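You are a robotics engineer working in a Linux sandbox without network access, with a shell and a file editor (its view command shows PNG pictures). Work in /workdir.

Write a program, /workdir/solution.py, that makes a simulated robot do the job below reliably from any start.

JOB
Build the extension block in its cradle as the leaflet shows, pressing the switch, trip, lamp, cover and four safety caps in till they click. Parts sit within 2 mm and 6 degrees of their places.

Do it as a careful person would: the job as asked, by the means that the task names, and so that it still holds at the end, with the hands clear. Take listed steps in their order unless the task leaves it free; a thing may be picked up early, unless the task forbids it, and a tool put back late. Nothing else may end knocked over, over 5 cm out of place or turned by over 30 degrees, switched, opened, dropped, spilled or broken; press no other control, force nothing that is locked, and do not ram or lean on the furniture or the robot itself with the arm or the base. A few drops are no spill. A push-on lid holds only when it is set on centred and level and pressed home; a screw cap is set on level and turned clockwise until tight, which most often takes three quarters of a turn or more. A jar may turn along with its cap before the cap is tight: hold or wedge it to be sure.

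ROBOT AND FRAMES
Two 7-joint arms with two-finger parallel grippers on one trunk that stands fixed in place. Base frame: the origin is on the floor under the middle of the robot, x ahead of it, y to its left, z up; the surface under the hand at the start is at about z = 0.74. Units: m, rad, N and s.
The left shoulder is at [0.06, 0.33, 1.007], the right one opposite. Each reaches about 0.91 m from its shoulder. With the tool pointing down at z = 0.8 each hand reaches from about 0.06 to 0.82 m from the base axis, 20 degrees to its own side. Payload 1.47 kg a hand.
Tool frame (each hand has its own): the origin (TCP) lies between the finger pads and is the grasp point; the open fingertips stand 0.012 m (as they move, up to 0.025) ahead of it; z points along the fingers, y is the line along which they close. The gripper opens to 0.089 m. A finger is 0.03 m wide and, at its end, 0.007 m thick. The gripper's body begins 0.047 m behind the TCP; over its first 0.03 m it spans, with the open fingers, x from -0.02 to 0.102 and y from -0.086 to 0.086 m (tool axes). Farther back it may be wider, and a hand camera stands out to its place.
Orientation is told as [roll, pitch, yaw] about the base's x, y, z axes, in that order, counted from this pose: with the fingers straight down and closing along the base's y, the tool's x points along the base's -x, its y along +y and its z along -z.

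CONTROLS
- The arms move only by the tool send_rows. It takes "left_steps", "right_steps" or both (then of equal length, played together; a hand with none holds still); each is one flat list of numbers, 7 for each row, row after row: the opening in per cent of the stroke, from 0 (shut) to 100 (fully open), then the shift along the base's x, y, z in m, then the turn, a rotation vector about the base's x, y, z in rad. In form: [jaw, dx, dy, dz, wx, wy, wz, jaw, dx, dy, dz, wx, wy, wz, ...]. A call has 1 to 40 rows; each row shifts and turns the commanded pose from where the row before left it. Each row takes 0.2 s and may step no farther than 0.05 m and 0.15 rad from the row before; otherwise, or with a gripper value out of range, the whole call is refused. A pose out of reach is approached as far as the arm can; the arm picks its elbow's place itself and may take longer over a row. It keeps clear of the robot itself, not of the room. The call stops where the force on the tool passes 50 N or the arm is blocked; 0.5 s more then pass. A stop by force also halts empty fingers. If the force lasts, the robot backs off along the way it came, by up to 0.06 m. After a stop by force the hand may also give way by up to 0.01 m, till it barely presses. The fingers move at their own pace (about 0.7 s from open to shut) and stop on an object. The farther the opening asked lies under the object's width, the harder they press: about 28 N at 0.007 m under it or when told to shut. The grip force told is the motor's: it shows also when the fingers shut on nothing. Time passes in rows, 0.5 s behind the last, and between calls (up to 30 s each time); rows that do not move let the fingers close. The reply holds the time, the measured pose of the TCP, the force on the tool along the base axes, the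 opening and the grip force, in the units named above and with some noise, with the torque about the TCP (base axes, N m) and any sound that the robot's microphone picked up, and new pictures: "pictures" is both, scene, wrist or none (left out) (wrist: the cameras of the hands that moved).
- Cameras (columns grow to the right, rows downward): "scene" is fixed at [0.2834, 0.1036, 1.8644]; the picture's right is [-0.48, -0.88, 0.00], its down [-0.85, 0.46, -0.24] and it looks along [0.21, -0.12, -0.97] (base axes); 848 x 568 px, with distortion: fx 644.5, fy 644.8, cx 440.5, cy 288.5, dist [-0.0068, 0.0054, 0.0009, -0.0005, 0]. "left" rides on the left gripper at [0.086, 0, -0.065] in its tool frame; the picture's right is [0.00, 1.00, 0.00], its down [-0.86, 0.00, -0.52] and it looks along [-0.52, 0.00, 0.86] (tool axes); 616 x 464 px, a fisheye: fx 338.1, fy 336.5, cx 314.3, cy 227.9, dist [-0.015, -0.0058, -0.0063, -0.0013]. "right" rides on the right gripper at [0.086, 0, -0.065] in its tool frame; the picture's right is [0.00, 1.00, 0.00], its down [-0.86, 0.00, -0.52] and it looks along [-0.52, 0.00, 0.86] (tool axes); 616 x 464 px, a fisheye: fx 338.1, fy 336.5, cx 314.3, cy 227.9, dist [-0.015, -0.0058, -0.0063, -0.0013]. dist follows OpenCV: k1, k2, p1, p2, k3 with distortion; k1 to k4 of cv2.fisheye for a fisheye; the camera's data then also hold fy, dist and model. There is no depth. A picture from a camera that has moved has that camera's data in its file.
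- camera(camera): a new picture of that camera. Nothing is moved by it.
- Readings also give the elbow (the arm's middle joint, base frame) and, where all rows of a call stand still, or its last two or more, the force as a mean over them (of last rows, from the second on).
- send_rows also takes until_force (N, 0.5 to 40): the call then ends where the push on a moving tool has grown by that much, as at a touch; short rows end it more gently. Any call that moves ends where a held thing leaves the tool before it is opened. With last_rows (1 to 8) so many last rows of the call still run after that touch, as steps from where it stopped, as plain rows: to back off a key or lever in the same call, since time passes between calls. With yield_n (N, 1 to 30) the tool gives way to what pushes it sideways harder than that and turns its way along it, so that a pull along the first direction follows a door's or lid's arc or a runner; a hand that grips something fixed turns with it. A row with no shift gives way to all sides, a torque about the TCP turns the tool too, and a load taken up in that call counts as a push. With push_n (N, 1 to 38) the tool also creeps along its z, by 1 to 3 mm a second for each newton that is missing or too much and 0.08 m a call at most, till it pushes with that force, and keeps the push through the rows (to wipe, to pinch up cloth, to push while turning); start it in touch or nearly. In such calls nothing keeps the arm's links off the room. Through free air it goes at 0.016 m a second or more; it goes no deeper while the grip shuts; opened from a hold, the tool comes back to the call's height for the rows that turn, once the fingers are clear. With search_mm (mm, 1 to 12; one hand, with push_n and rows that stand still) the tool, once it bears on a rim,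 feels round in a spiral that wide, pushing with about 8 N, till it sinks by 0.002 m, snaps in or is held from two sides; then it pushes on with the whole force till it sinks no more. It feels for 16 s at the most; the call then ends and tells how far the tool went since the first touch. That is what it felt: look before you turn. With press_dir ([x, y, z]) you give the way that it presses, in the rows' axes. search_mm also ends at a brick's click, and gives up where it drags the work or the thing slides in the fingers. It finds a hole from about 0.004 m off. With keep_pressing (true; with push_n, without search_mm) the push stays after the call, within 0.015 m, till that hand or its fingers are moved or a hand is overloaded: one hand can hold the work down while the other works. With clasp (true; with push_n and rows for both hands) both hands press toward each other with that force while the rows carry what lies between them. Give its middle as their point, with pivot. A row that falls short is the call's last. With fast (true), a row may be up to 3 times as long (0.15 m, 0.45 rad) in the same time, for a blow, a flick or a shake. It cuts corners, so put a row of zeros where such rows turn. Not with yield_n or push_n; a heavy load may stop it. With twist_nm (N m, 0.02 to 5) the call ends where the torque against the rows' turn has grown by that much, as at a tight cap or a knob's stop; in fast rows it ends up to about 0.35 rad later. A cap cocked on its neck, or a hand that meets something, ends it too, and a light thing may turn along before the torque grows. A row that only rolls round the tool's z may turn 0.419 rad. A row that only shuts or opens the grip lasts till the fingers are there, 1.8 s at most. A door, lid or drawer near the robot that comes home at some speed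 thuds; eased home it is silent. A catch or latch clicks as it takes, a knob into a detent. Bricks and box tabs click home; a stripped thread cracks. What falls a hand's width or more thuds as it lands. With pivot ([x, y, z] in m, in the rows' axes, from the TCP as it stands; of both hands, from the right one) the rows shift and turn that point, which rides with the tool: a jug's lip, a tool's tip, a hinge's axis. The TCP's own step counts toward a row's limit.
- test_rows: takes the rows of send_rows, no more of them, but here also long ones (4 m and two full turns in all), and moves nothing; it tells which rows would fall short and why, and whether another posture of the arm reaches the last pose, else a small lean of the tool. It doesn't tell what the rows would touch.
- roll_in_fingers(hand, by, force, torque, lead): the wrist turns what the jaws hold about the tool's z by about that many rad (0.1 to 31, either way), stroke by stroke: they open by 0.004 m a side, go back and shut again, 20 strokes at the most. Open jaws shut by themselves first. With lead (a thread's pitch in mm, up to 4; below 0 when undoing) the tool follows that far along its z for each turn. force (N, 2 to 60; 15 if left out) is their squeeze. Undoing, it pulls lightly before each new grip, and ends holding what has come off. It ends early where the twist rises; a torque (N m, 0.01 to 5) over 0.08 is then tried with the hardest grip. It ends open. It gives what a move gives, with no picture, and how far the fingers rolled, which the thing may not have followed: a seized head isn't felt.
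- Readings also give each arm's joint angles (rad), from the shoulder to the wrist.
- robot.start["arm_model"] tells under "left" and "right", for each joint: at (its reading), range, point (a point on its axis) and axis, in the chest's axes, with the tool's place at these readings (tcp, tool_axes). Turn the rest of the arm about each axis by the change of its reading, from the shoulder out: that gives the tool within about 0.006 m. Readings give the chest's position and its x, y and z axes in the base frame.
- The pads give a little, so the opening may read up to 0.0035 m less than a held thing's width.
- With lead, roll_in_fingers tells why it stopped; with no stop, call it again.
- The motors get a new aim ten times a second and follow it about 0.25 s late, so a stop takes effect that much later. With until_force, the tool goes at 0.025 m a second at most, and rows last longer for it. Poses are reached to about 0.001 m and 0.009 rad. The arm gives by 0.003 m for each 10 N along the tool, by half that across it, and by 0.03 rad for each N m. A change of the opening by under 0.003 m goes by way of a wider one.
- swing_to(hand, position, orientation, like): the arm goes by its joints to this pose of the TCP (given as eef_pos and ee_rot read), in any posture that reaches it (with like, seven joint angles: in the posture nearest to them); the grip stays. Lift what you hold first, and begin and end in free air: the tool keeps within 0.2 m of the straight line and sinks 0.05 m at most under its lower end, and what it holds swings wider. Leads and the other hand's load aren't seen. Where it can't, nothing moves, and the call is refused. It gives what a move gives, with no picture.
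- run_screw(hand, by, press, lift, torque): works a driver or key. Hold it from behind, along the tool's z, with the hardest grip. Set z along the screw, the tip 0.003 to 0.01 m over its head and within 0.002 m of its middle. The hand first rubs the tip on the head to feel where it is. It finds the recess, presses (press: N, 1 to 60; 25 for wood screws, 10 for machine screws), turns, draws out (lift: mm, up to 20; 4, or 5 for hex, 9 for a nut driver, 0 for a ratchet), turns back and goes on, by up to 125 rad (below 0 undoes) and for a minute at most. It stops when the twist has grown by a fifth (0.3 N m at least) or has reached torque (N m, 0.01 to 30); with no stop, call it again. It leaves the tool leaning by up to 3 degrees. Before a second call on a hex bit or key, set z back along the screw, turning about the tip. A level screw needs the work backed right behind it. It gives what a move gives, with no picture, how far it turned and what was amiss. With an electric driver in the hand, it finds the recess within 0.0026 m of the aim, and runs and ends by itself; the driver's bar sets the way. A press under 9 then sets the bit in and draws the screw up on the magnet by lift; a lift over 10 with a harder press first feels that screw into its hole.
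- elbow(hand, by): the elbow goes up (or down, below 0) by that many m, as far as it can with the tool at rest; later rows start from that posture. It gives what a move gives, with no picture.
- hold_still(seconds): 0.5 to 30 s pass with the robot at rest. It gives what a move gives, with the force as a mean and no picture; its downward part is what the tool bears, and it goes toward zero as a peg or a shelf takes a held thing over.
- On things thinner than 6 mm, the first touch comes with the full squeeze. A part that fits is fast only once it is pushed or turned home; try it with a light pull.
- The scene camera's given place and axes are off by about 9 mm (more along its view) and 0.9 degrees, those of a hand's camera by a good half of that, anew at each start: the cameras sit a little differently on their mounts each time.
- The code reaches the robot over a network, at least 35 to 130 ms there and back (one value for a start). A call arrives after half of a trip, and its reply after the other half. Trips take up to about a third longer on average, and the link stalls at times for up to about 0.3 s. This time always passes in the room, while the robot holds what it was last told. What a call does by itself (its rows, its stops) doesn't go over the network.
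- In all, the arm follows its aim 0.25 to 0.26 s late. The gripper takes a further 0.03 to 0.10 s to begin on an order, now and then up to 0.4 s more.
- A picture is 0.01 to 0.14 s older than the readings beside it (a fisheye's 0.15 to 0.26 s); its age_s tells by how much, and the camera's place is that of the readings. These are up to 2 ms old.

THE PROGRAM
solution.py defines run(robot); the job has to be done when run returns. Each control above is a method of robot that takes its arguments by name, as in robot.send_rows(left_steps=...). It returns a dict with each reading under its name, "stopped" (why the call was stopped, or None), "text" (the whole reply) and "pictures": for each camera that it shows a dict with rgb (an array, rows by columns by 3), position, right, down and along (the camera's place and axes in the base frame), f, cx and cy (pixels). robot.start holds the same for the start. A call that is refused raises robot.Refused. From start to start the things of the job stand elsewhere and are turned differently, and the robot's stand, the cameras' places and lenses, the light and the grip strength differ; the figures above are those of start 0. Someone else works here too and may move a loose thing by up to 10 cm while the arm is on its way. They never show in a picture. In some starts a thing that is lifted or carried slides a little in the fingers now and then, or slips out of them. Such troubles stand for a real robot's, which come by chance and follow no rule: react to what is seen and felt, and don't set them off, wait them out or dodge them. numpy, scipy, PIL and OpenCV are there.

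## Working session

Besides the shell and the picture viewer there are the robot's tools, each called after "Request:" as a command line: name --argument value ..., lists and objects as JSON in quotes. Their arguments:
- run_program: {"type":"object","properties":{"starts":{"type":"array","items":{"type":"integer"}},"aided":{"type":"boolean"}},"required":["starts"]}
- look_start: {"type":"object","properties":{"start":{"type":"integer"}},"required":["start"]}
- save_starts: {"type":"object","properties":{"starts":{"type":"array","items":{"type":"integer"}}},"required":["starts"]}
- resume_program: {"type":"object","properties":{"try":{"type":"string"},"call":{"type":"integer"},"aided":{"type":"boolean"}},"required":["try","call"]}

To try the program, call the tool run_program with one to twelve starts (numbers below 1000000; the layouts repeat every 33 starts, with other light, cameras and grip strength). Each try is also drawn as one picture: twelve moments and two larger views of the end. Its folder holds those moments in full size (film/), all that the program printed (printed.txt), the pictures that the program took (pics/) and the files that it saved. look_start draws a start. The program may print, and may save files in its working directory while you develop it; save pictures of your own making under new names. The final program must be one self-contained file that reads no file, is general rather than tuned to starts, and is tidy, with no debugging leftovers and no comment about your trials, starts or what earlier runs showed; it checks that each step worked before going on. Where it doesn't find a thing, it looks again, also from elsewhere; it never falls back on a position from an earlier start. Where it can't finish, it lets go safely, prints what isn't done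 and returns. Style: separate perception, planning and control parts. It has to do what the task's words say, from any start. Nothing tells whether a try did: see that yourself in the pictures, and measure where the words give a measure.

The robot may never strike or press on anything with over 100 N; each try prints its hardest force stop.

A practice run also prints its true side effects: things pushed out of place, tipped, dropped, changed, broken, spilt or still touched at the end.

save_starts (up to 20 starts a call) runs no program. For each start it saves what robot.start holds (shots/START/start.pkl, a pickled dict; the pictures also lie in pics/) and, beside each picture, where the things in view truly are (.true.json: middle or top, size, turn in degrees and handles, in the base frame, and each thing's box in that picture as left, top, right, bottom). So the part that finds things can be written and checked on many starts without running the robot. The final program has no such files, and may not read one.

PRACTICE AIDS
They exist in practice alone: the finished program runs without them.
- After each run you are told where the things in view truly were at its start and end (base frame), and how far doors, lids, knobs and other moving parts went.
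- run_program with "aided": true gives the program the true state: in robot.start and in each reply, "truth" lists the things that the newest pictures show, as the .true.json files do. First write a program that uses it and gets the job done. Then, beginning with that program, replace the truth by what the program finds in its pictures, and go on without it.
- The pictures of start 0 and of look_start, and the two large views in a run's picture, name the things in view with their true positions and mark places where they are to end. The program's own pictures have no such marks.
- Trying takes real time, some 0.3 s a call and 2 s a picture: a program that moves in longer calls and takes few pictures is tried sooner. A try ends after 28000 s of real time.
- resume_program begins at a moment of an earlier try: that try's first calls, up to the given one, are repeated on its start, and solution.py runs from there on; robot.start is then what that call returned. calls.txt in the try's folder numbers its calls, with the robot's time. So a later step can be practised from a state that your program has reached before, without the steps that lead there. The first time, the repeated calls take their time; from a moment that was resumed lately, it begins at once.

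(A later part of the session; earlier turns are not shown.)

```bash
cd /workdir; cat src/90_job* src/80_fitter*
```

```text
# ======================================================================================
# The job
# ======================================================================================

ATTEMPTS = 12


class Job:
    """Puts the parts in, in the leaflet's order."""

    def __init__(self, robot):
        self.link = Link(robot)
        self.hands = [Hand(self.link, index) for index in range(2)]
        self.bench = Bench()
        self.planner = Planner(self.bench, [hand.arm for hand in self.hands])
        self.mover = Mover(self.hands, self.bench, self.planner)
        self.scout = Scout(self.hands, self.bench, self.mover)
        self.fitter = Fitter(self.hands, self.bench, self.planner, self.mover, self.scout)
        self.pressed, self.audit_due = [], False

    def remaining(self):
        return [(kind, seat) for kind in KINDS for seat in kind.seats
                if not any(seat is taken for _, taken in self.bench.seated)]

    def work(self):
        self.persist(self.scout.survey)
        while self.remaining():
            self.audit_due = self.remaining()[0][0] is COVER_KIND
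            self.persist(lambda: self.advance(*self.remaining()[0]))

    def persist(self, step):
        """Repeats a step until it is done; after a setback the hands are emptied and the looks come from elsewhere."""
        for _ in range(ATTEMPTS):
            try:
                self.fitter.empty_hands()
                if step() is not False:
                    self.scout.heading = 0.4
                    return
            except Setback as setback:
                print(f"Trying again: {setback}.")
                self.scout.heading += 1.3
                self.audit_due |= self.fitter.meddled
        raise Setback("too many attempts at one step")

    def advance(self, kind, seat):
        """Takes a part one move nearer to a seat. Tells whether it is home."""
        if self.audit_due and not self.audit():
            return False
        bench, goal = self.bench, self.bench.shell @ seat
        if not any(part.kind is kind for part in bench.loose):
            self.scout.search(kind)
        part = max((part for part in bench.loose if part.kind is kind),
                   key=lambda part: part.centre[1] + 2 * kind.overlaps(goal, part.pose))
        finder = self.scout.inspect(part)
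        distance, angle = kind.offset(part.pose, goal)
        if distance < 0.004 and angle < 0.2 and not any(seat is other for other in self.pressed):
            self.pressed.append(seat)
            return self.accept(part, seat, self.fitter.press(kind, seat))
        plan = self.planner.plan(part, seat)
        if plan is None:
            self.make_room(part, goal)
            return False
        clicked = self.fitter.carry_out(part, plan, finder)
        return plan.seats and self.accept(part, seat, clicked or kind.clicks and self.fitter.press(kind, seat))

    def accept(self, part, seat, clicked):
        """A part counts as done once it has clicked or is seen in its seat."""
        self.bench.seat(part, seat)
        if not (self.scout.check_seat(part.kind, seat) or clicked):
            self.bench.unseat(part.kind, seat)
            raise Setback(f"the {part.kind.name} is not seen in its seat")
        if self.link.pops:
            self.link.pops = 0
            for kind, taken in self.bench.seated:
                if kind.clicks:
                    self.fitter.press(kind, taken)
        return True

    def audit(self):
        """Tells whether all that was put in is still in place; what is not has to be done again."""
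        upset = [entry for entry in self.scout.audit() if not self.scout.check_seat(*entry)]
        for kind, seat in upset:
            self.bench.unseat(kind, seat)
        self.audit_due = self.fitter.meddled = False
        return not upset

    def make_room(self, part, goal):
        """Takes away the part that lies nearest to one that cannot be moved, or to its seat."""
        own = np.vstack([apply(pose, part.kind.shape.cloud[::10]) for pose in (part.pose, goal)])
        gaps = {other: other.kind.shape.distance(apply(inverse(other.pose), own)).min()
                for other in self.bench.loose if other is not part}
        for other in sorted((other for other in gaps if gaps[other] < 0.06), key=gaps.get):
            if self.planner.clearing(other):
                finder = self.scout.inspect(other)
                plan = self.planner.clearing(other)
                if plan:
                    self.fitter.carry_out(other, plan, finder)
                    return
        raise Setback(f"no way was found to take up the {part.kind.name} and put it in")

    def leave(self):
        """Lets go of everything and takes both hands out of the way."""
        for step in (self.fitter.empty_hands, *(functools.partial(self.mover.park, hand) for hand in self.hands)):
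            try:
                step()
            except Setback as setback:
                print(f"While leaving: {setback}.")


def run(robot):
    job = Job(robot)
    try:
        job.work()
    except Setback as setback:
        print(f"Giving up: {setback}.")
    job.leave()
    undone = [kind.name for kind, _ in job.remaining()]
    print(f"Not done: {', '.join(undone)}." if undone else "The extension block is built.")
# ======================================================================================
# Control: taking parts up, handing them over, and putting them in
# ======================================================================================

GIVE = 0.0005  # metres that the aim has to go on for each newton of push
PROBES = [0, *(0.0012 * way for way in (X, -X, Y, -Y)), *(0.0015 * (s * X + t * Y) for s in BOTH for t in BOTH)]


class Fitter:
    """Carries out plans."""

    def __init__(self, hands, bench, planner, mover, scout):
        self.hands, self.bench, self.planner, self.mover, self.scout = hands, bench, planner, mover, scout
        self.link = hands[0].link
        self.meddled = False  # whether a part has been over the block and did not end in its seat

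    def carry_out(self, part, plan, finder):
        """Moves a part as planned. Tells whether a click was heard as it went in."""
        self._pick(part, plan.pick, finder)
        if plan.handover:
            self._hand_over(*plan.handover)
        hand = self.hands[plan.place.hand]
        self.meddled = plan.seats
        tool, clicks = self._hover(hand, plan.place), self.link.clicks
        if plan.seats:
            self._insert(hand, tool)
        else:
            self._lower(hand, tool)
        self._let_go(hand, part)
        self.meddled = False
        return self.link.clicks > clicks

    def _fail(self, hand, tool, reason):
        self.planner.failures.append((hand.index, tool))
        raise Setback(reason)

    def _pick(self, part, stance, finder):
        hand = self.hands[stance.hand]
        self.mover.travel(hand, backed(stance.tool, STANDOFF), stance.width + self.planner.spare(part, stance))
        self._seize(hand, part.kind, stance, self.scout.recheck(part, hand, finder) @ stance.tool)
        self.bench.lose(part)

    def _seize(self, hand, kind, stance, tool):
        """Comes in along the fingers, shuts them, and checks the width of what they hold."""
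        opening, standoff = hand.jaw, backed(tool, STANDOFF)
        hand.follow([*line(hand.aim, standoff, 0.005), *line(standoff, tool, 0.005)], until_force=5)
        if norm(step_between(hand.pose, tool)[:3]) < 0.003:
            hand.set_jaw(0)
            if hand.opening > SHUT and abs(hand.opening - stance.width) < 0.0032:
                miss = apply(inverse(hand.pose), tool[:3, 3])
                hand.load = Part(kind, shifted(inverse(stance.tool) @ stance.pose, miss * (1, 0, 1)))
                return
            hand.set_jaw(opening)
        hand.glide(standoff, 0.01)
        self._fail(hand, tool, f"the fingers did not get hold of the {kind.name}")

    def _hand_over(self, giving, taking):
        giver, taker = self.hands[giving.hand], self.hands[taking.hand]
        self.mover.travel(giver, giving.tool)
        self.mover.travel(taker, backed(taking.tool, WITHDRAWAL), taking.width + 2 * LEAST_SPARE, alone=False)
        try:
            taker.glide(backed(taking.tool, STANDOFF))
            self.scout.check_load(giver, taker)
            grasp = inverse(taking.pose) @ taking.tool
            pair = Grasps([(inverse(giver.load.pose), giving.width, 0), (grasp, taking.width, 0)])
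            if pair.gaps([0], [1])[0] < 0.001:
                raise Setback(f"the {giver.load.kind.name} has slid too far to be handed over")
            self._seize(taker, giver.load.kind, taking, giver.pose @ giver.load.pose @ grasp)
            giver.load = None
            giver.set_jaw(giving.width + 2 * LEAST_SPARE)
        finally:
            empty = taker if giver.load else giver
            empty.glide(backed(empty.aim, WITHDRAWAL), 0.02)
            self.mover.park(empty)

    def _hover(self, hand, stance):
        """Brings a part over its place and trues it up there. Gives the tool's pose for that place."""
        relief, shell = self.bench.relief(), self.bench.shell
        lift = max(0.022, relief.lift(stance.tool[None], hand_cloud(hand.opening, hand.load), aside=8, above=8)[0])
        self.mover.travel(hand, shifted(stance.tool, lift * Z))
        slid = self.scout.check_load(hand)
        tool = stance.pose @ inverse(hand.load.pose)
        if slid and np.isinf(relief.crowding(tool[None], np.array([hand.opening]))[0]):
            raise Setback(f"the {hand.load.kind.name} has slid too far in the fingers")
        tool = self.bench.shell @ inverse(shell) @ tool
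        hand.glide(shifted(tool, lift * Z), 0.005)
        return tool

    def _sink(self, hand, tool, force, step):
        """Goes straight down until it pushes with about that force. Gives the height left to the tool's goal."""
        bottom = min(tool[2, 3], hand.aim[2, 3]) - force * GIVE
        hand.glide(shifted(hand.aim, Z * (bottom - hand.aim[2, 3])), step, until_force=force)
        return hand.pose[2, 3] - tool[2, 3]

    def _lower(self, hand, tool):
        if self._sink(hand, tool, 3, 0.004) > 0.005:
            self._fail(hand, tool, f"something is in the way of the {hand.load.kind.name}")

    def _insert(self, hand, tool):
        """Lowers a part into its seat and pushes it home. Where it catches, it is lifted and tried a little aside."""
        kind, clicks = hand.load.kind, self.link.clicks
        for probe in PROBES:
            if probe is not PROBES[0]:
                lifted = shifted(hand.aim, 0.004 * Z)
                hand.follow([lifted, shifted(tool, probe + Z * (lifted[2, 3] - tool[2, 3]))])
            if self._sink(hand, tool, 5, 0.004) < 0.003 or self._sink(hand, tool, 10, 0.002) < 0.003:
                for force in (8, 14, 19) if kind.clicks else (8,):
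                    if force == 8 or self.link.clicks == clicks:
                        hand.glide(shifted(hand.aim, Z * (hand.pose[2, 3] - force * GIVE - hand.aim[2, 3])), 0.002)
            if hand.pose[2, 3] - tool[2, 3] < 0.002 or self.link.clicks > clicks:
                return
        hand.glide(shifted(hand.aim, 0.02 * Z), 0.01)
        self._fail(hand, tool, f"the {kind.name} did not go into its seat")

    def _let_go(self, hand, part):
        """Takes the push off, opens a little and draws back."""
        hand.glide(hand.pose, 0.01)
        part.pose, hand.load = hand.pose @ hand.load.pose, None
        self.bench.loose.append(part)
        hand.set_jaw(hand.opening + LEAST_SPARE)
        hand.glide(backed(hand.aim, STANDOFF), 0.012)

    def press(self, kind, seat):
        """Presses with shut fingers on a part that lies in its seat. Tells whether that made a click."""
        clicks = self.link.clicks
        for point in apply(self.bench.shell @ seat, kind.press_points):
            stance = self.planner.pressing(point)
            if stance:
                hand, tool = self.hands[stance.hand], shifted(stance.tool, -PRESS_GAP * Z)
                self.mover.travel(hand, shifted(tool, 0.015 * Z), 0)
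                self._sink(hand, tool, 16 if kind.clicks else 6, 0.002)
                hand.glide(shifted(tool, 0.03 * Z), 0.01)
        return self.link.clicks > clicks

    def empty_hands(self):
        """Lays down on the mat whatever a hand still holds."""
        for hand in self.hands:
            if hand.load and hand.opening < SHUT:
                self.bench.last_seen[hand.load.kind] = np.r_[hand.pose[:2, 3], TABLE_TOP]
                hand.load = None
            if hand.load:
                stance = self.planner.release(hand.index, hand.load, hand.opening)
                if stance is None:
                    raise Setback(f"there is no place to lay down the {hand.load.kind.name}")
                self._lower(hand, self._hover(hand, stance))
                self._let_go(hand, Part(hand.load.kind, stance.pose))
```

```bash
cd /workdir; cat src/10_geometry* src/20_models* src/25_kinds*
```

```text
import collections
import functools
import itertools
import math

import cv2
import numpy as np
from scipy.spatial import ConvexHull
from scipy.spatial.transform import Rotation

cv2.setNumThreads(1)

# ======================================================================================
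# Geometry: poses (4 x 4 matrices) and shapes made of convex solids
# ======================================================================================

MM = 0.001
X, Y, Z = np.eye(3)


def pose_of(rotation=None, position=(0, 0, 0)):
    pose = np.eye(4)
    if rotation is not None:
        pose[:3, :3] = rotation
    pose[:3, 3] = position
    return pose


def turn(vector):
    """Rotation matrix of a rotation vector."""
    return cv2.Rodrigues(np.asarray(vector, float))[0]


def turn_between(start, end):
    """Rotation vector (outer axes) that takes the attitude of one pose to another's."""
    return Rotation.from_matrix(end[:3, :3] @ start[:3, :3].T).as_rotvec()


def inverse(pose):
    return pose_of(pose[:3, :3].T, -pose[:3, 3] @ pose[:3, :3])


def apply(pose, points):
    return points @ pose[:3, :3].T + pose[:3, 3]


def about(point, rotation):
    """The motion that turns about a point."""
    return pose_of(rotation, point - rotation @ point)


def apply_all(poses, points):
    """The points (one set, or one for each pose) under each of many poses."""
    return points @ np.swapaxes(poses[:, :3, :3], 1, 2) + poses[:, None, :3, 3]


def turned_copies(poses, count):
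    """Each pose turned about the z axis in `count` even steps."""
    return (np.array([pose_of(turn(Z * 2 * np.pi * k / count)) for k in range(count)])[:, None] @ poses).reshape(-1, 4, 4)


def backed(tools, distance):
    """Tool poses drawn back along their own z."""
    return shifted(tools, -distance * tools[..., :3, 2])


def shifted(pose, shift):
    moved = pose.copy()
    moved[..., :3, 3] += shift
    return moved


def nudged(pose, step):
    """The pose shifted by step[:3] and turned about its own origin by step[3:]."""
    return pose_of(turn(step[3:]) @ pose[:3, :3], pose[:3, 3] + step[:3])


def step_between(start, end):
    return np.r_[end[:3, 3] - start[:3, 3], turn_between(start, end)]


def line(start, goal, step):
    """Poses along a straight move, at most `step` apart and near enough in angle for a row."""
    way = step_between(start, goal)
    count = int(max(1, np.ceil(norm(way[:3]) / step), np.ceil(norm(way[3:]) / 0.13)))
    return [nudged(start, way * (k + 1) / count) for k in range(count)]


def norm(vectors):
    return np.sqrt(np.sum(np.square(vectors), axis=-1))


def unit(vectors):
    return vectors / np.maximum(norm(vectors), 1e-12)[..., None]


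def perpendicular(direction):
    return unit(np.cross(direction, np.eye(3)[np.argmin(np.abs(direction))]))


def shortest_turn(start, end):
    """Smallest rotation that takes one unit vector to another."""
    axis = np.cross(start, end)
    angle = np.arctan2(norm(axis), start @ end)
    return turn(angle * (unit(axis) if norm(axis) > 1e-9 else perpendicular(start)))


class Solid:
    """A convex solid of one colour; its corners are given in millimetres."""

    def __init__(self, colour, corners):
        self.colour = colour
        self.corners = np.asarray(corners, float) * MM
        hull = ConvexHull(self.corners)
        alike = hull.equations[:, :3] @ hull.equations[:, :3].T > 1 - 1e-7
        first, face_of = np.unique(alike.argmax(axis=1), return_inverse=True)
        self.planes = hull.equations[first]
        self.edges = [(*self.corners[np.delete(hull.simplices[a], k)], face_of[a], face_of[b])
                      for a, neighbours in enumerate(hull.neighbors)
                      for k, b in enumerate(neighbours) if face_of[a] < face_of[b]]

    def covers(self, points):
        """Which points lie over or under the solid's bounding box."""
        return ((points[..., :2] > self.corners[:, :2].min(axis=0))
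                & (points[..., :2] < self.corners[:, :2].max(axis=0))).all(axis=-1)

    def skin(self, pitch):
        """Rows of (point, normal, area), spread evenly over the faces."""
        rows = []
        for plane in self.planes:
            face = self.corners[np.abs(self.corners @ plane[:3] + plane[3]) < 1e-6]
            along = unit(face[1:] - face[0])[np.argmin(norm(face[1:] - face[0]))]
            axes = np.array([along, np.cross(plane[:3], along)])
            flat = (face - face[0]) @ axes.T
            low, size = flat.min(axis=0), np.ptp(flat, axis=0)
            counts = np.ceil(size / pitch - 0.01).astype(int).clip(1)
            grid = np.array(list(itertools.product(*[(np.arange(n) + 0.5) / n for n in counts])))
            points = face[0] + (low + grid * size) @ axes
            for point in points[(points @ self.planes[:, :3].T + self.planes[:, 3]).max(axis=1) < 1e-6]:
                rows.append([*point, *plane[:3], np.prod(size / counts)])
        return np.array(rows)


def box(colour, x, y, z, taper=(0, 0)):
    """A box; a plain number is a centred size, a pair a range. The top may be drawn in."""
    x, y = [(-s / 2, s / 2) if np.isscalar(s) else s for s in (x, y)]
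    return Solid(colour, [(x[i] + (1 - 2 * i) * k * taper[0], y[j] + (1 - 2 * j) * k * taper[1], z[k])
                          for i, j, k in itertools.product((0, 1), repeat=3)])


def rod(colour, profile, at=(0, 0), sides=20, axis="z"):
    """A round solid from (height, diameter) pairs along the z or x axis."""
    angles = (np.arange(sides) + 0.5) * 2 * np.pi / sides
    scale = 1 / (1 + np.cos(np.pi / sides))
    corners = np.array([(at[0] + d * scale * np.cos(a), at[1] + d * scale * np.sin(a), h)
                        for h, d in profile for a in angles])
    return Solid(colour, corners if axis == "z" else corners[:, [2, 0, 1]])


class Shape:
    """A union of solids, sampled along its edges and over its skin."""

    def __init__(self, solids, pitch=2.5):
        self.solids = solids
        self.pitch = pitch * MM
        self.planes = np.vstack([s.planes for s in solids])
        self.first_plane = np.cumsum([0] + [len(s.planes) for s in solids[:-1]])
        self.corners = np.vstack([s.corners for s in solids])
        self.low, self.high = self.corners.min(axis=0), self.corners.max(axis=0)
        self.radius = norm(self.corners).max()
        self.middle, self.size = (self.low + self.high) / 2, self.high - self.low
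        self.colours = sorted({s.colour for s in solids})
        self._sample_edges()
        self._sample_skin()
        self.cloud = np.vstack([self.corners, self.edge_points, self.skin_points])

    def _sample_edges(self):
        points, tangents, faces = [], [], []
        for solid, first in zip(self.solids, self.first_plane):
            for start, end, a, b in solid.edges:
                count = max(1, round(norm(end - start) / self.pitch))
                for share in (np.arange(count) + 0.5) / count:
                    points.append(start + share * (end - start))
                    tangents.append(unit(end - start))
                    faces.append((first + a, first + b))
        points, tangents, faces = np.array(points), np.array(tangents), np.array(faces)
        normals = self.planes[faces, :3]
        angles = (np.arange(24) + 0.5) * np.pi / 12
        ring = (np.cos(angles)[:, None] * normals[:, None, 0]
                + np.sin(angles)[:, None] * np.cross(tangents, normals[:, 0])[:, None])
        free = np.array([self.distance(points + 0.05 * MM * ring[:, k]) > 0 for k in range(len(angles))]).T
        crease = (free.sum(axis=1) >= 3) & (free.sum(axis=1) != len(angles) // 2)
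        smooth = np.sum(normals[:, 0] * normals[:, 1], axis=1) > 0.84
        keep = crease | (smooth & (free.sum(axis=1) >= len(angles) // 2))
        self.edge_points, self.edge_tangents, self.edge_faces = points[keep], tangents[keep], faces[keep]
        self.edge_normals, self.edge_smooth = normals[keep], smooth[keep]
        self.edge_outward = unit(np.sum(ring * free[..., None], axis=1))[keep]

    def _sample_skin(self):
        skins = [s.skin(self.pitch) for s in self.solids]
        colours = np.concatenate([[s.colour] * len(skin) for s, skin in zip(self.solids, skins)])
        skin = np.vstack(skins)
        keep = self.distance(skin[:, :3] + 0.02 * MM * skin[:, 3:6]) > 0
        self.skin_points, self.skin_normals, self.skin_areas = skin[keep, :3], skin[keep, 3:6], skin[keep, 6]
        self.skin_colours = colours[keep]

    def distance(self, points):
        """Signed distance of points from the shape (never too large)."""
        heights = points @ self.planes[:, :3].T + self.planes[:, 3]
        return np.maximum.reduceat(heights, self.first_plane, axis=1).min(axis=1)

    def crosses(self, eye, points, until=1.0):
        """Whether the line from the eye to each point (`until` times as far) meets the shape."""
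        height = (self.planes[:, :3] @ eye + self.planes[:, 3]).astype(np.float32)
        rate = (points - eye).astype(np.float32) @ self.planes[:, :3].T.astype(np.float32)
        rate[rate == 0] = 1e-12
        share = -height / rate
        enters = np.maximum.reduceat(np.where(rate < 0, share, 0), self.first_plane, axis=1)
        leaves = np.minimum.reduceat(np.where(rate > 0, share, until), self.first_plane, axis=1)
        return (np.maximum(enters, 0) < np.minimum(leaves, until)).any(axis=1)


# ======================================================================================
# What the things look like (millimetres, z up from each thing's foot)
# ======================================================================================

(MAT, WOOD, PAD, BLUE, BLACK, SLATE, GREY, WHITE,
 ORANGE, BRASS, YELLOW, RED, GREEN, HOLE, NOT_GROUND) = range(15)
VIVID = [ORANGE, BRASS, YELLOW, RED, GREEN]
BOTH = (-1, 1)


def pocket(x, y, length, width, top, wall=1.9):
    """The four chamfered walls of a pocket in the lower shell."""
    signs = np.array([(-1, -1), (1, -1), (1, 1), (-1, 1), (-1, -1)])
    outer = np.array([x, y]) + signs * np.array([length, width]) / 2
    inner = outer - signs * wall
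    return [Solid(BLUE, [(*ring[k], z) for k in (i, i + 1)
                         for ring, z in ((outer, FLOOR), (outer, top), (inner, FLOOR), (inner, top - 1.75))])
            for i in range(4)]


FLOOR = 2.5
OUTLETS = (-22, 18, 58, 98)
SHELL = Shape(
    [box(BLUE, 264, 58, (0, FLOOR)), box(BLUE, (129.5, 132), 58, (0, 15)), box(BLUE, (-132, -129.5), 58, (0, 3.8))]
    + [box(BLUE, 264, sorted((26.5 * s, 29 * s)), (0, 15)) for s in BOTH]
    + [box(BLUE, (-132, -129.5), sorted((8.3 * s, 29 * s)), (0, 15)) for s in BOTH]
    + [box(BLUE, (x - 6, x + 6), sorted((24.1 * s, 26.1 * s)), (FLOOR, 19)) for s in BOTH for x in (-104, 122)]
    + pocket(-112.9, 0, 18.4, 28.6, 6) + pocket(-87, 0, 24.6, 34.6, 7.2) + pocket(-57, -11, 20.6, 22.6, 7.2)
    + [rod(BLUE, [(FLOOR, 14.9), (10.1, 14.9)], at=(-57, 14))]
    + [wall for s in BOTH for wall in pocket(38, 9.5 * s, 160.5, 7.35, 9.7)]
    + [wall for s in BOTH for x in OUTLETS for wall in pocket(x, 19.5 * s, 18.8, 9.25, 9.1)], pitch=5)
SHELL_BULK = Shape([box(BLUE, 264, 58, (0, 15))], pitch=6)

# The board with the cradle and the holders, in the frame of the shell that lies in it.
TABLE_TOP, BOARD_THICKNESS = 0.74, 9
BOARD = Shape(
    [box(WOOD, 780, (-56, 179), (-BOARD_THICKNESS, 0)), box(PAD, 184, (62, 140), (-1, 0.2)),
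     rod(WOOD, [(0, 21), (8, 21)], at=(-345, 42), sides=12), box(WOOD, (-245.5, -225.5), (-39.5, -6.5), (0, 4))]
    + [box(WOOD, (x - 13, x + 13), (y - 17, y + 17), (0, 12)) for x, y in ((205, -23), (271, -23), (337, -23), (205, 42))]
    + [box(WOOD, sorted((34 * s, 50 * s)), sorted((y + 1.9 * t, y + 7 * t)), (0, 5))
       for s in BOTH for t in BOTH for y in (80, 122)]
    + [box(WOOD, sorted((x * s, 142.4 * s)), sorted((y * t, 39.3 * t)), (0, 6.5))
       for s in BOTH for t in BOTH for x, y in ((132.4, 14), (113, 29.4))], pitch=6)

BOARD_TOP = TABLE_TOP + BOARD_THICKNESS * MM
BOARD_SLAB, BOARD_PAD = BOARD.solids[:2]

# The leaflet on its stand, from the middle of its lower edge.
LEAFLET = Shape([Solid(WHITE, [(210 * s, y, z) for s in BOTH for y, z in ((0, 0), (0, 6), (147, 261), (160, 0))])], pitch=30)
LEAFLET_FOOT = Shape([Solid(WHITE, [(210 * s, y, z) for s in BOTH for y, z in ((0, 0), (0, 6), (14, 30), (15, 0))]),
                      box(MAT, 420, (-20, 0), (0, 0.1))], pitch=8)

RAIL = Shape([box(BRASS, 155.6, 3.3, (0, 11.2))]
             + [box(BRASS, (x - 5, x + 5), sorted((1.5 * s, 3 * s)), (7.9, 14))
                for x in (-60, -20, 20, 60) for s in BOTH], pitch=3)
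TERMINAL = Shape([box(WHITE, 14.1, 24, (0, 12.9))]
                 + [rod(BRASS, [(12.9, 3.9), (14, 3.9)], at=(3 * s, 5 * t), sides=12) for s in BOTH for t in BOTH]
                 + [rod(HOLE, [(-7.15, 3.4), (7.15, 3.4)], at=(5 * s, 5.9), sides=12, axis="x") for s in BOTH], pitch=2)
ENTRY = Shape([box(SLATE, 3.25, 15, (0, 17.4)), rod(HOLE, [(-4.35, 7.6), (4.35, 7.6)], at=(0, 8.6), sides=12, axis="x")]
              + [box(SLATE, sorted((1.625 * s, 4.25 * s)), 21.6, (0, 17.4)) for s in BOTH], pitch=2)
SWITCH = Shape([box(BLACK, 19.6, 29.6, (0, 24.7)), box(RED, 17.3, 26.3, (24.7, 29.7)),
                box(RED, 17.3, 26.3, (29.7, 31.7), taper=(2.2, 2.2))])
TRIP = Shape([box(BLACK, 15.6, 17.6, (0, 24.5)), rod(YELLOW, [(24.5, 9.1), (30.6, 9.1), (32, 6)], sides=16)], pitch=2)
LAMP = Shape([rod(GREEN, [(0, 9.2), (24.7, 9.2)], sides=16),
              rod(GREEN, [(24.7, 7.5), (29.2, 7.5), (31.4, 4.3)], sides=16)], pitch=2)
INSERT = Shape([box(GREY, 34.1, 45.2, (15.1, 24.5)), box(GREY, 29.2, 39.4, (24.5, 27.9))]
               + [box(GREY, 13.8, sorted((17.4 * s, 21.8 * s)), (0, 15.1)) for s in BOTH]
               + [rod(HOLE, [(15, 6.4), (28, 6.4)], at=(0, 9.5 * s), sides=12) for s in BOTH], pitch=3)
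CAP = Shape([rod(ORANGE, [(11.6, 29.8), (12.7, 29.8)], sides=28), box(ORANGE, 6.8, 23.8, (12.7, 25))]
            + [rod(ORANGE, [(0, 2.4), (1.5, 4.2), (11.6, 4.2)], at=(0, 9.4 * s), sides=12) for s in BOTH], pitch=2)
COVER = Shape([box(WHITE, x, 58.4, (13.6, 15.6))
               for x in ((-132.2, -95.9), (-78.1, -37.1), (-6.9, 2.9), (33.1, 42.9), (73.1, 82.9), (113.1, 132.2))]
              + [box(WHITE, x, sorted((y * s, 29.2 * s)), (z, 15.6)) for s in BOTH
                 for x, y, z in ((264.4, 20.1, 13.6), ((-95.9, -78.1), 13.35, 13.6), (264.4, 26.7, 0))]
              + [box(WHITE, sorted((129.7 * s, 132.2 * s)), 58.4, (0, 15.6)) for s in BOTH]
              + [rod(HOLE, [(13.5, d), (15.7, d)], at=(-57, y), sides=12) for y, d in ((14, 8.3), (-11, 9.6))], pitch=5)

# One finger: y outward from the face of its pad, z back from its tip (negative).
FINGER = Shape([box(BLACK, 29.2, (0.2, 2.3), (-37.9, -0.2)), box(BLACK, 31.4, (2.3, 7.35), (-39, -1.3)),
                box(BLACK, 16.5, (7.35, 13.8), (-36, -10.3))], pitch=2)
FINGER_BULK = Shape([*FINGER.solids[:2], box(BLACK, 16.5, (7.35, 14), (-36, -6.4))], pitch=3)
KNUCKLE = Shape([Solid(BLACK, [(x * s, y, z) for s in BOTH for x, y, z in (
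    (14, 2, -38), (14, 15, -36), (12, 38, -52), (8, 60, -64), (8, 60, -92), (14, 2, -70))])], pitch=8)
# The gripper's body with its camera and plug, and the wrist behind it, in the tool frame.
PALM = Shape([Solid(WHITE, [(x * s, y * t, z) for s in BOTH for t in BOTH
                            for x, y, z in ((21, 45, -47), (30, 52, -65), (38, 52, -100), (38, 42, -150))]),
              Solid(BLACK, [(x, 15 * s, z) for s in BOTH
                            for x, z in ((72, -76), (98, -65), (110, -92), (84, -104))]),
              Solid(BLACK, [(x, 6 * s, z) for s in BOTH for x, z in ((30, -112), (30, -132), (80, -80), (80, -104))]),
              box(BLACK, (-58, -30), 46, (-130, -82)), rod(WHITE, [(-290, 96), (-150, 84)], sides=8)], pitch=10)


def fingertip_lead(opening):
    """How far the linkage puts the fingertips ahead of the tool's origin at an opening."""
    return np.sqrt(0.055 ** 2 - (opening / 2 - 0.009) ** 2) - 0.0299


def finger_poses(opening):
    """The two fingers' poses in the tool frame."""
    return [pose_of(np.diag([s, s, 1.0]), (0, s * opening / 2, fingertip_lead(opening))) for s in BOTH]


def jaws(tool, opening):
    """The moving bodies of a gripper at a pose."""
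    return [(shape, tool @ pose) for shape in (FINGER, KNUCKLE) for pose in finger_poses(opening)]


def gripper(tool, opening):
    return jaws(tool, opening) + [(PALM, tool)]


# ======================================================================================
# The parts of the job, in the leaflet's order, and where they belong in the shell
# ======================================================================================


class Kind:
    """One sort of part: its shape, the ways in which it can lie, and its seats."""

    DIRECTIONS = unit(np.array([p for p in itertools.product(range(-4, 5), repeat=3) if np.abs(p).max() == 4], float))
    INSIDE, AROUND = 96, 24

    def __init__(self, name, shape, seats=(), tips=(), symmetry=2, reversible=False, clicks=False, press_at=(0,)):
        self.name, self.shape, self.clicks = name, shape, clicks
        self.press_points = np.array([(x * MM, 0, shape.high[2]) for x in press_at])
        self.seats = [pose_of(position=np.array(seat) * MM) for seat in seats]
        self.round, self.slender = symmetry > 2, shape.size[0] > 8 * shape.size[1:].max()
        self.twins = np.array([about(shape.middle, turn(Z * 2 * np.pi * k / symmetry) @ turn(X * np.pi * flip))
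                               for flip in range(1 + reversible) for k in range(symmetry)])
        self.lookalikes = [about(shape.middle, rotation) for rotation in Rotation.create_group("O").as_matrix()
                           if (np.abs(np.abs(rotation) @ shape.size / shape.size - 1) < 0.25).all()]
        self.rests = np.array([self._rest(np.radians([*tip, 0])) for tip in ((0, 0), *tips)])

    def _rest(self, tip):
        """The part on the level z = 0, tipped about like that, with its middle over the origin."""
        faces = ConvexHull(self.shape.corners).equations
        face = faces[np.argmin(faces[:, :3] @ turn(tip)[2])]
        rotation = shortest_turn(turn(tip) @ face[:3], -Z) @ turn(tip)
        return pose_of(rotation, [*(-rotation @ self.shape.middle)[:2], -face[3]])

    def aspects(self):
        """For each of many directions: points over what is seen and round it, their colours, and the area."""
        return [np.array(column) for column in zip(*map(self._aspect, self.DIRECTIONS))]

    def _aspect(self, direction):
        shape = self.shape
        seen = np.flatnonzero(shape.skin_normals @ direction > 0.01)
        seen = seen[~shape.crosses(direction, shape.skin_points[seen] + 0.05 * MM * shape.skin_normals[seen])]
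        seen = seen[np.argsort(shape.skin_colours[seen] + 0.618 * seen % 1)]
        sums = np.cumsum(shape.skin_areas[seen] * (shape.skin_normals[seen] @ direction))
        seen = seen[np.searchsorted(sums, (np.arange(self.INSIDE) + 0.5) / self.INSIDE * sums[-1])]
        axes = np.array([perpendicular(direction), np.cross(direction, perpendicular(direction))])
        hull = shape.corners[ConvexHull(shape.corners @ axes.T).vertices]
        sides = np.roll(hull, -1, axis=0) - hull
        ends = np.cumsum(norm(sides @ axes.T))
        places = (np.arange(self.AROUND) + 0.5) / self.AROUND * ends[-1]
        side = np.searchsorted(ends, places)
        around = hull[side] + sides[side] * (1 - (ends[side] - places) / norm(sides[side] @ axes.T))[:, None]
        around += 0.004 * unit(np.cross(sides[side], direction))
        return (np.vstack([shape.skin_points[seen], around]).astype(np.float32),
                np.r_[shape.skin_colours[seen], np.full(self.AROUND, shape.solids[0].colour)], sums[-1])

    def centre(self, pose):
        return apply(pose, self.shape.middle)

    def nearest_rest(self, pose):
        """The part lying over the origin in the way that is nearest to a pose."""
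        rests = (self.rests[:, None] @ self.twins).reshape(-1, 4, 4)
        rest = rests[np.argmax(rests[:, 2, :3] @ pose[2, :3])]
        rotation = shortest_turn(pose[:3, :3] @ rest[2, :3], Z) @ pose[:3, :3]
        return pose_of(rotation, self.centre(rest) - rotation @ self.shape.middle)

    def overlaps(self, pose, other):
        local = apply(inverse(pose), self.centre(other)) - self.shape.middle
        return (np.abs(local) < self.shape.size / 2 + 0.005).all()

    def nearest_twin(self, pose, goal):
        """Of the poses that cannot be told from the given one, the nearest to a goal."""
        twins = pose @ self.twins
        return twins[np.argmax(np.sum(twins[:, :3, :3] * goal[:3, :3], axis=(1, 2)))]

    def offset(self, pose, goal):
        """Distance and angle between two poses of the part, its symmetry allowed for."""
        likeness = (np.sum(self.nearest_twin(pose, goal)[:3, :3] * goal[:3, :3]) - 1) / 2
        angle = np.arccos(np.clip(pose[:3, 2] @ goal[:3, 2] if self.round else likeness, -1, 1))
        return norm(self.centre(pose) - self.centre(goal)), angle


class Part:
    """A part at a pose."""

    def __init__(self, kind, pose):
        self.kind, self.pose = kind, pose

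    @property
    def body(self):
        return self.kind.shape, self.pose

    @property
    def centre(self):
        return self.kind.centre(self.pose)


SHELL_KIND = Kind("shell", SHELL_BULK)
LEAFLET_KIND = Kind("leaflet", LEAFLET_FOOT, symmetry=1)
COVER_KIND = Kind("cover", COVER, [(0, 0, 15)], ((90, 0), (-90, 0), (180, 0)), symmetry=1, clicks=True, press_at=(-115, 122))
ANY_SIDE = ((90, 0), (0, 90), (180, 0))
KINDS = [
    Kind("contact rail", RAIL, [(38, 9.5 * s, FLOOR) for s in BOTH], ((80, 0), (180, 0))),
    Kind("terminal block", TERMINAL, [(-113, 0, FLOOR)], ANY_SIDE),
    Kind("cord entry", ENTRY, [(-130.75, 0, 3.8)], ANY_SIDE[:2], reversible=True),
    Kind("switch", SWITCH, [(-87, 0, FLOOR)], ANY_SIDE, clicks=True),
    Kind("trip", TRIP, [(-57, -11, FLOOR)], ANY_SIDE[:2], clicks=True),
    Kind("lamp", LAMP, [(-57, 14, FLOOR)], ((0, 90),), symmetry=12, clicks=True),
    Kind("outlet insert", INSERT, [(x, 0, FLOOR) for x in OUTLETS], ((90, 0), (0, 55), (180, 0))),
    COVER_KIND,
    Kind("safety cap", CAP, [(x, 0, 21.5) for x in OUTLETS], ((0, 39), (0, 132), (102, 0), (180, 0)), clicks=True),
]
```

```bash
cd /workdir; cat src/50_arm* src/55_bench* src/60_grasps*
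```

```text
# ======================================================================================
# Planning: what an arm can reach
# ======================================================================================

TOOL_DOWN = np.diag([-1.0, 1.0, -1.0])


class Arm:
    """Kinematics of one arm, from the model that the robot gives at the start."""

    EASY_POSTURE = np.array([0, 0.3, 0, 1.8, 0, 1.2, 0])
    STRETCHED_ELBOW = 0.45
    WRIST, REACH = 0.247, 0.725

    def __init__(self, start, side):
        model = start["arm_model"][side]
        chest = pose_of(np.transpose(start["chest axes"]), start["chest position"])
        self.readings = np.array(model["at"])
        self.points = apply(chest, np.array(model["point"]))
        self.axes = unit(np.array(model["axis"])) @ chest[:3, :3].T
        self.tool = tool_pose(start, side)
        self.limits = np.array(model["range"])
        self.limits[3, 0] = self.STRETCHED_ELBOW
        self.shoulder = self.points[0]
        self.outward = np.sign(self.shoulder[1])

    def forward(self, joints):
        """The tool's pose, and a point on each joint's axis with that axis."""
        rotation, shift = np.eye(3), np.zeros(3)
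        points, axes = np.empty((7, 3)), np.empty((7, 3))
        for k, change in enumerate(joints - self.readings):
            points[k], axes[k] = rotation @ self.points[k] + shift, rotation @ self.axes[k]
            rotation = rotation @ turn(self.axes[k] * change)
            shift = points[k] - rotation @ self.points[k]
        return pose_of(rotation, shift) @ self.tool, points, axes

    def posture(self, pose, near=None, margin=0.1):
        """Joint angles that reach a pose with room to spare (from `near` without a detour), or None."""
        wrist = pose[:3, 3] - self.WRIST * pose[:3, 2] - self.shoulder
        if not 0.1 < norm(wrist) < self.REACH:
            return None
        joints = self._first_guess(pose, wrist) if near is None else near.copy()
        pull = np.array([0, 0, 1.0, 0, 0.4, 0, 0]) if near is None else np.zeros(7)
        for count in range(40):
            tool, points, axes = self.forward(joints)
            miss = step_between(tool, pose) * (1, 1, 1, 0.25, 0.25, 0.25)
            if norm(miss) < 2e-4 and (count > 8 or near is not None):
                break
            slopes = np.vstack([np.cross(axes, tool[:3, 3] - points).T, 0.25 * axes.T])
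            solver = slopes.T @ np.linalg.inv(slopes @ slopes.T + 1e-4 * np.eye(6))
            excess = joints - np.clip(joints, self.limits[:, 0] + 0.45, self.limits[:, 1] - 0.45)
            wish = -(0.5 * pull * joints + excess) * (count < 10 and near is None)
            change = solver @ (miss - slopes @ wish) + wish
            joints += change * min(1.0, 0.4 / np.abs(change).max())
            if near is None:
                joints[6] = (joints[6] + np.pi) % (2 * np.pi) - np.pi
        else:
            return None
        inside = (joints > self.limits[:, 0] + margin) & (joints < self.limits[:, 1] - margin)
        return joints if inside.all() else None

    def _first_guess(self, pose, wrist):
        joints = self.EASY_POSTURE.copy()
        joints[0] = np.arctan2(wrist[1], wrist[0]) * self.axes[0, 2]
        tool, _, axes = self.forward(joints)
        aligned = pose_of(shortest_turn(tool[:3, 2], pose[:3, 2]) @ tool[:3, :3])
        joints[6] = turn_between(aligned, pose) @ pose[:3, 2] * np.sign(axes[6] @ tool[:3, 2])
        return joints

    def strain(self, tools):
        """A guess at how hard each pose is: a stretched arm, or the last joint near its stop."""
        wrists = tools[..., :3, 3] - self.WRIST * tools[..., :3, 2] - self.shoulder
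        reach = norm(wrists)
        facing = np.einsum("...j,...jk->...k", wrists * (1, 1, 0), tools[..., :3, :2])
        from_stop = np.abs(np.arctan2(facing[..., 1], -facing[..., 0]))
        costs = (np.maximum(reach - 0.67, 0) / 0.04) ** 2 + 2 * np.maximum(1 - from_stop / 0.5, 0)
        return np.where(reach < self.REACH - 0.008, costs, np.inf)

    def reaches(self, tool, *others):
        """Whether the arm takes a pose with its wrist well bent, and goes on from there to each of the others."""
        joints = self.posture(tool, margin=0.15)
        return joints is not None and abs(joints[5]) > 0.25 \
            and all(self.posture(other, near=joints) is not None for other in others)

    def attitudes(self, start, joints, goal, posture):
        """A function that blends one attitude into another the way round that the last joint can go."""
        roll = Z * (posture[6] - joints[6]) * np.sign(self.axes[6] @ self.tool[:3, 2])
        rest = turn_between(start, goal @ pose_of(turn(-roll)))
        return lambda share: turn(share * rest) @ start[:3, :3] @ turn(share * roll), norm(rest + start[:3, :3] @ roll)

    def follows(self, path, joints):
        """The posture in which the arm ends a path of tool poses, or None where it would stall."""
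        for pose in path:
            joints = self.posture(pose, near=joints, margin=0.05)
            if joints is None:
                break
        return joints


def tool_pose(reply, side):
    attitude = Rotation.from_euler("xyz", reply[f"{side}_ee_rot"]).as_matrix()
    return pose_of(attitude @ TOOL_DOWN, reply[f"{side}_eef_pos"])


def attitude(yaw, pitch=0.0):
    """Tool attitude; at yaw 0 the camera is on the robot's side, and a pitch above 0 raises it."""
    return turn(yaw * Z) @ turn(pitch * Y) @ TOOL_DOWN


# ======================================================================================
# Planning: the bench as far as it is known, and where there is room on it
# ======================================================================================

LEAST_SPARE = 0.004


class Bench:
    """All that has been found so far."""

    def __init__(self):
        self.shell = self.leaflet = None
        self.loose, self.seated, self.last_seen = [], [], {}
        self.clutter = np.empty((0, 3))

    def parts(self, but=None):
        """The bodies of the seated and the loose parts, but for one part or seat."""
        return ([(kind.shape, self.shell @ seat) for kind, seat in self.seated if seat is not but]
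                + [part.body for part in self.loose if part is not but])

    @property
    def covered(self):
        return any(kind is COVER_KIND for kind, _ in self.seated)

    def seat(self, part, seat):
        self.loose.remove(part)
        self.seated.append((part.kind, seat))

    def unseat(self, kind, seat):
        self.seated = [entry for entry in self.seated if entry[1] is not seat]
        self.loose.append(Part(kind, self.shell @ seat))

    def relief(self, but=None, also=()):
        fixtures = (BOARD, self.shell), (SHELL, self.shell), (LEAFLET, self.leaflet)
        return Relief([body for body in fixtures if body[1] is not None] + self.parts(but) + list(also), self.clutter)

    def lose(self, part):
        """A part no longer lies where it did."""
        self.loose.remove(part)
        self.last_seen[part.kind] = part.centre

    def missing(self):
        """The kinds of the parts whose places are not known."""
        known = [kind for kind, _ in self.seated] + [part.kind for part in self.loose]
        return [kind for kind in KINDS for _ in kind.seats[known.count(kind):]]


def jaw_clouds(cloud, openings, leads):
    """Points of both fingers or knuckles in the tool frame, for each of many openings."""
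    one = cloud + np.stack([0 * openings, openings / 2, leads], axis=-1)[:, None]
    return np.concatenate([one, one * (-1, -1, 1)], axis=1).astype(np.float32)


def hand_cloud(opening, load=None):
    """Points all over a gripper and what it holds, in the tool frame."""
    bodies = gripper(np.eye(4), opening) + ([load.body] if load else [])
    return np.vstack([apply(pose, shape.cloud) for shape, pose in bodies])


class Relief:
    """The height of the bench at every millimetre, with margins of several widths round all things."""

    def __init__(self, bodies, clutter):
        self.heights = np.full(np.round(np.ptp(WORK_AREA, axis=0) / MM).astype(int), TABLE_TOP, np.float32)
        for shape, pose in bodies:
            for solid in shape.solids:
                self._add(solid, pose)
        self.tight = self._grown(1, 0.7)
        np.maximum.at(self.heights, self.cells(clutter), clutter[:, 2])
        self.snug, self.roomy, self.wide = self._grown(3, 1.2), self._grown(6, 2), self._grown(8, 6)

    def cells(self, points):
        cells = ((points[..., :2] - np.float32(WORK_AREA[0])) / MM + 0.5).astype(np.int32)
        return tuple(cells[..., k].clip(0, self.heights.shape[k] - 1) for k in range(2))

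    def _add(self, solid, pose):
        rows, columns = self.cells(apply(pose, solid.corners))
        window = np.s_[rows.min():rows.max() + 1, columns.min():columns.max() + 1]
        x, y = (low + cells * MM for low, cells in zip(WORK_AREA[0], np.ogrid[window]))
        top, bottom = np.inf, -np.inf
        for a, b, c, d in solid.planes @ inverse(pose):
            if c > -1e-7:
                top = np.minimum(top, -(a * x + b * y + d) / max(c, 1e-7))
            else:
                bottom = np.maximum(bottom, -(a * x + b * y + d) / c)
        self.heights[window] = np.maximum(self.heights[window], np.where(top >= bottom, top, 0))

    def _grown(self, aside, above):
        return cv2.dilate(self.heights, np.ones((2 * aside + 1, 2 * aside + 1), np.uint8)) + np.float32(above * MM)

    def _depths(self, tools, clouds, *layers):
        """How far the clouds at each pose reach down into each layer."""
        points = apply_all(tools.astype(np.float32), clouds.astype(np.float32))
        cells = self.cells(points)
        return [(layer[cells] - points[..., 2]).max(axis=1) for layer in layers]

    def lift(self, tools, cloud, aside=25, above=15):
        """How much higher each pose has to be for a cloud to pass well clear of everything."""
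        return self._depths(tools, cloud, self._grown(aside, above))[0]

    def crowding(self, tools, widths, spare=LEAST_SPARE):
        """How tight the room is at each pose for jaws that open so much wider; infinite where they would touch."""
        costs = np.zeros(len(tools))
        openings = widths + spare
        leads = np.maximum(fingertip_lead(widths), fingertip_lead(openings))
        for finger, knuckle, palm in ((FINGER_BULK.corners, KNUCKLE.corners, PALM.corners), (FINGER_BULK.cloud, KNUCKLE.cloud, PALM.cloud)):
            free = np.flatnonzero(np.isfinite(costs))
            for some in np.array_split(free, len(free) * len(finger) // 50000 + 1):
                fingers, knuckles = (jaw_clouds(cloud, openings[some], leads[some]) for cloud in (finger, knuckle))
                tight, snug, roomy = self._depths(tools[some], fingers, self.tight, self.snug, self.roomy)
                (knuckles,), (body,) = (self._depths(tools[some], cloud, self.wide) for cloud in (knuckles, palm))
                costs[some] = np.where(np.max([tight, knuckles, body], axis=0) > 0, np.inf, 1.5 * (snug > 0) + 0.7 * (roomy > 0))
        return costs

    def free_spots(self, kind, rest, near):
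        """For each of a dozen headings, the roomiest pose on the mat near a point."""
        room = MM * cv2.distanceTransform((self.heights < TABLE_TOP + MM).astype(np.uint8), cv2.DIST_L2, 3)
        places = np.mgrid[0.34:0.5:0.015, -0.3:0.3:0.015, TABLE_TOP:1].reshape(3, -1).T
        spots = []
        for pose in turned_copies(rest, 12):
            rooms = room[self.cells(apply(pose, kind.shape.cloud[::5]) + places[:, None])].min(axis=1)
            best = np.argmax(np.minimum(rooms, 0.06) - 0.15 * norm(places[:, :2] - near) - (rooms < 0.012))
            if rooms[best] >= 0.012:
                spots.append(shifted(pose, places[best]))
        return spots


# ======================================================================================
# Planning: ways to hold a part
# ======================================================================================

STROKE = 0.089
STANDOFF = 0.035


class Grasps:
    """Tool poses in a part's frame, each with the width between the pads and the weakness of the hold."""

    def __init__(self, rows):
        self.poses, self.widths, self.weakness = map(np.array, zip(*rows))

    def boxes(self, chosen):
        """Middles and half sizes of boxes round all that the gripper sweeps as it comes in and shuts."""
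        widths = self.widths[chosen]
        shift = np.stack([0 * widths, widths / 2, fingertip_lead(widths)], axis=-1)
        corners = [(np.array([shape.low, shape.high + LEAST_SPARE * Y]) + shift[:, None]) * (1, side, 1)
                   for shape in (FINGER, KNUCKLE) for side in BOTH]
        corners += [np.array([s.corners.min(axis=0), s.corners.max(axis=0)]) + 0 * shift[:, None] for s in PALM.solids]
        corners = np.stack(corners, axis=1)
        corners[:, :, 0, 2] -= STANDOFF
        return corners.mean(axis=2), np.ptp(corners, axis=2) / 2

    def gaps(self, first, second):
        """The least gap between two grippers, for pairs of grasps."""
        poses, boxes, gaps = (self.poses[first], self.poses[second]), (self.boxes(first), self.boxes(second)), []
        for k in range(2):
            relative = np.linalg.solve(poses[k], poses[1 - k])
            middles = apply_all(relative, boxes[1 - k][0])
            halves = boxes[1 - k][1] @ np.abs(np.swapaxes(relative[:, :3, :3], 1, 2))
            own_middles, own_halves = (values[:, :, None] for values in boxes[k])
            gaps.append((np.abs(own_middles - middles[:, None]) - own_halves - halves[:, None]).max(axis=-1))
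        return np.maximum(gaps[0], np.swapaxes(gaps[1], 1, 2)).min(axis=(1, 2))


def pinches(points, offset):
    """The sound pinches of points (tool axes, from the part's middle) with the pads' middle at that x."""
    half_pad = FINGER.solids[0].corners[:, 0].max()
    near = points[np.abs(points[:, 0] - offset) < half_pad + 0.0025]
    if len(near) == 0:
        return
    for tip in near[:, 2].min() + np.array([3, 4, 5, 6.5, 8, 10, 12, 14, 17, 20, 24]) * MM:
        if tip > min(near[:, 2].max() + 0.003, points[:, 2].min() + 0.06):
            break
        between = near[near[:, 2] < tip + 0.0015]
        faces = between[:, 1].min(), between[:, 1].max()
        inset = np.minimum(tip - between[:, 2], half_pad - np.abs(between[:, 0] - offset))
        touching = [(inset > 0) & (np.abs(between[:, 1] - face) < 0.45 * MM) for face in faces]
        if not all(side.any() for side in touching) or faces[1] - faces[0] > STROKE - 0.012:
            continue
        low = np.max([between[side, ::2].min(axis=0) for side in touching], axis=0)
        high = np.min([between[side, ::2].max(axis=0) for side in touching], axis=0)
        opposed = ((between[:, ::2] > low - 1.5 * MM) & (between[:, ::2] < high + 1.5 * MM)).all(axis=1)
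        bite = min(inset[side & opposed].max(initial=0) for side in touching)
        if bite > 0.002:
            middle = (low + high) / 2
            yield tip, faces, (0.008 / max(norm(high - low), 0.004) + (0.0045 / bite) ** 2
                               + norm(middle) / 0.04 + abs(middle[0] - offset) / 0.02)


@functools.cache
def grasps_of(kind):
    """Pinches across each axis of a part, from every side, with the camera either way round."""
    shape, rows = kind.shape, []
    for closing, angle in itertools.product((X, Y, Z), np.arange(24) * np.pi / 12):
        ahead = turn(closing * angle) @ perpendicular(closing)
        axes = pose_of(np.transpose([np.cross(closing, ahead), closing, ahead]), shape.middle)
        points = apply(inverse(axes), shape.cloud)
        step = 0.01 if np.ptp(points[:, 0]) > 0.08 else 0.006
        count = int((np.abs(points[:, 0]).max() + 0.011) / step)
        for offset in np.arange(-count, count + 1) * step:
            for tip, (left, right), weakness in pinches(points, offset):
                origin = offset, (left + right) / 2, tip - fingertip_lead(right - left)
                rows += [(axes @ pose_of(np.diag([s, s, 1.0]), origin), right - left, weakness) for s in BOTH]
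    return Grasps(rows)
```

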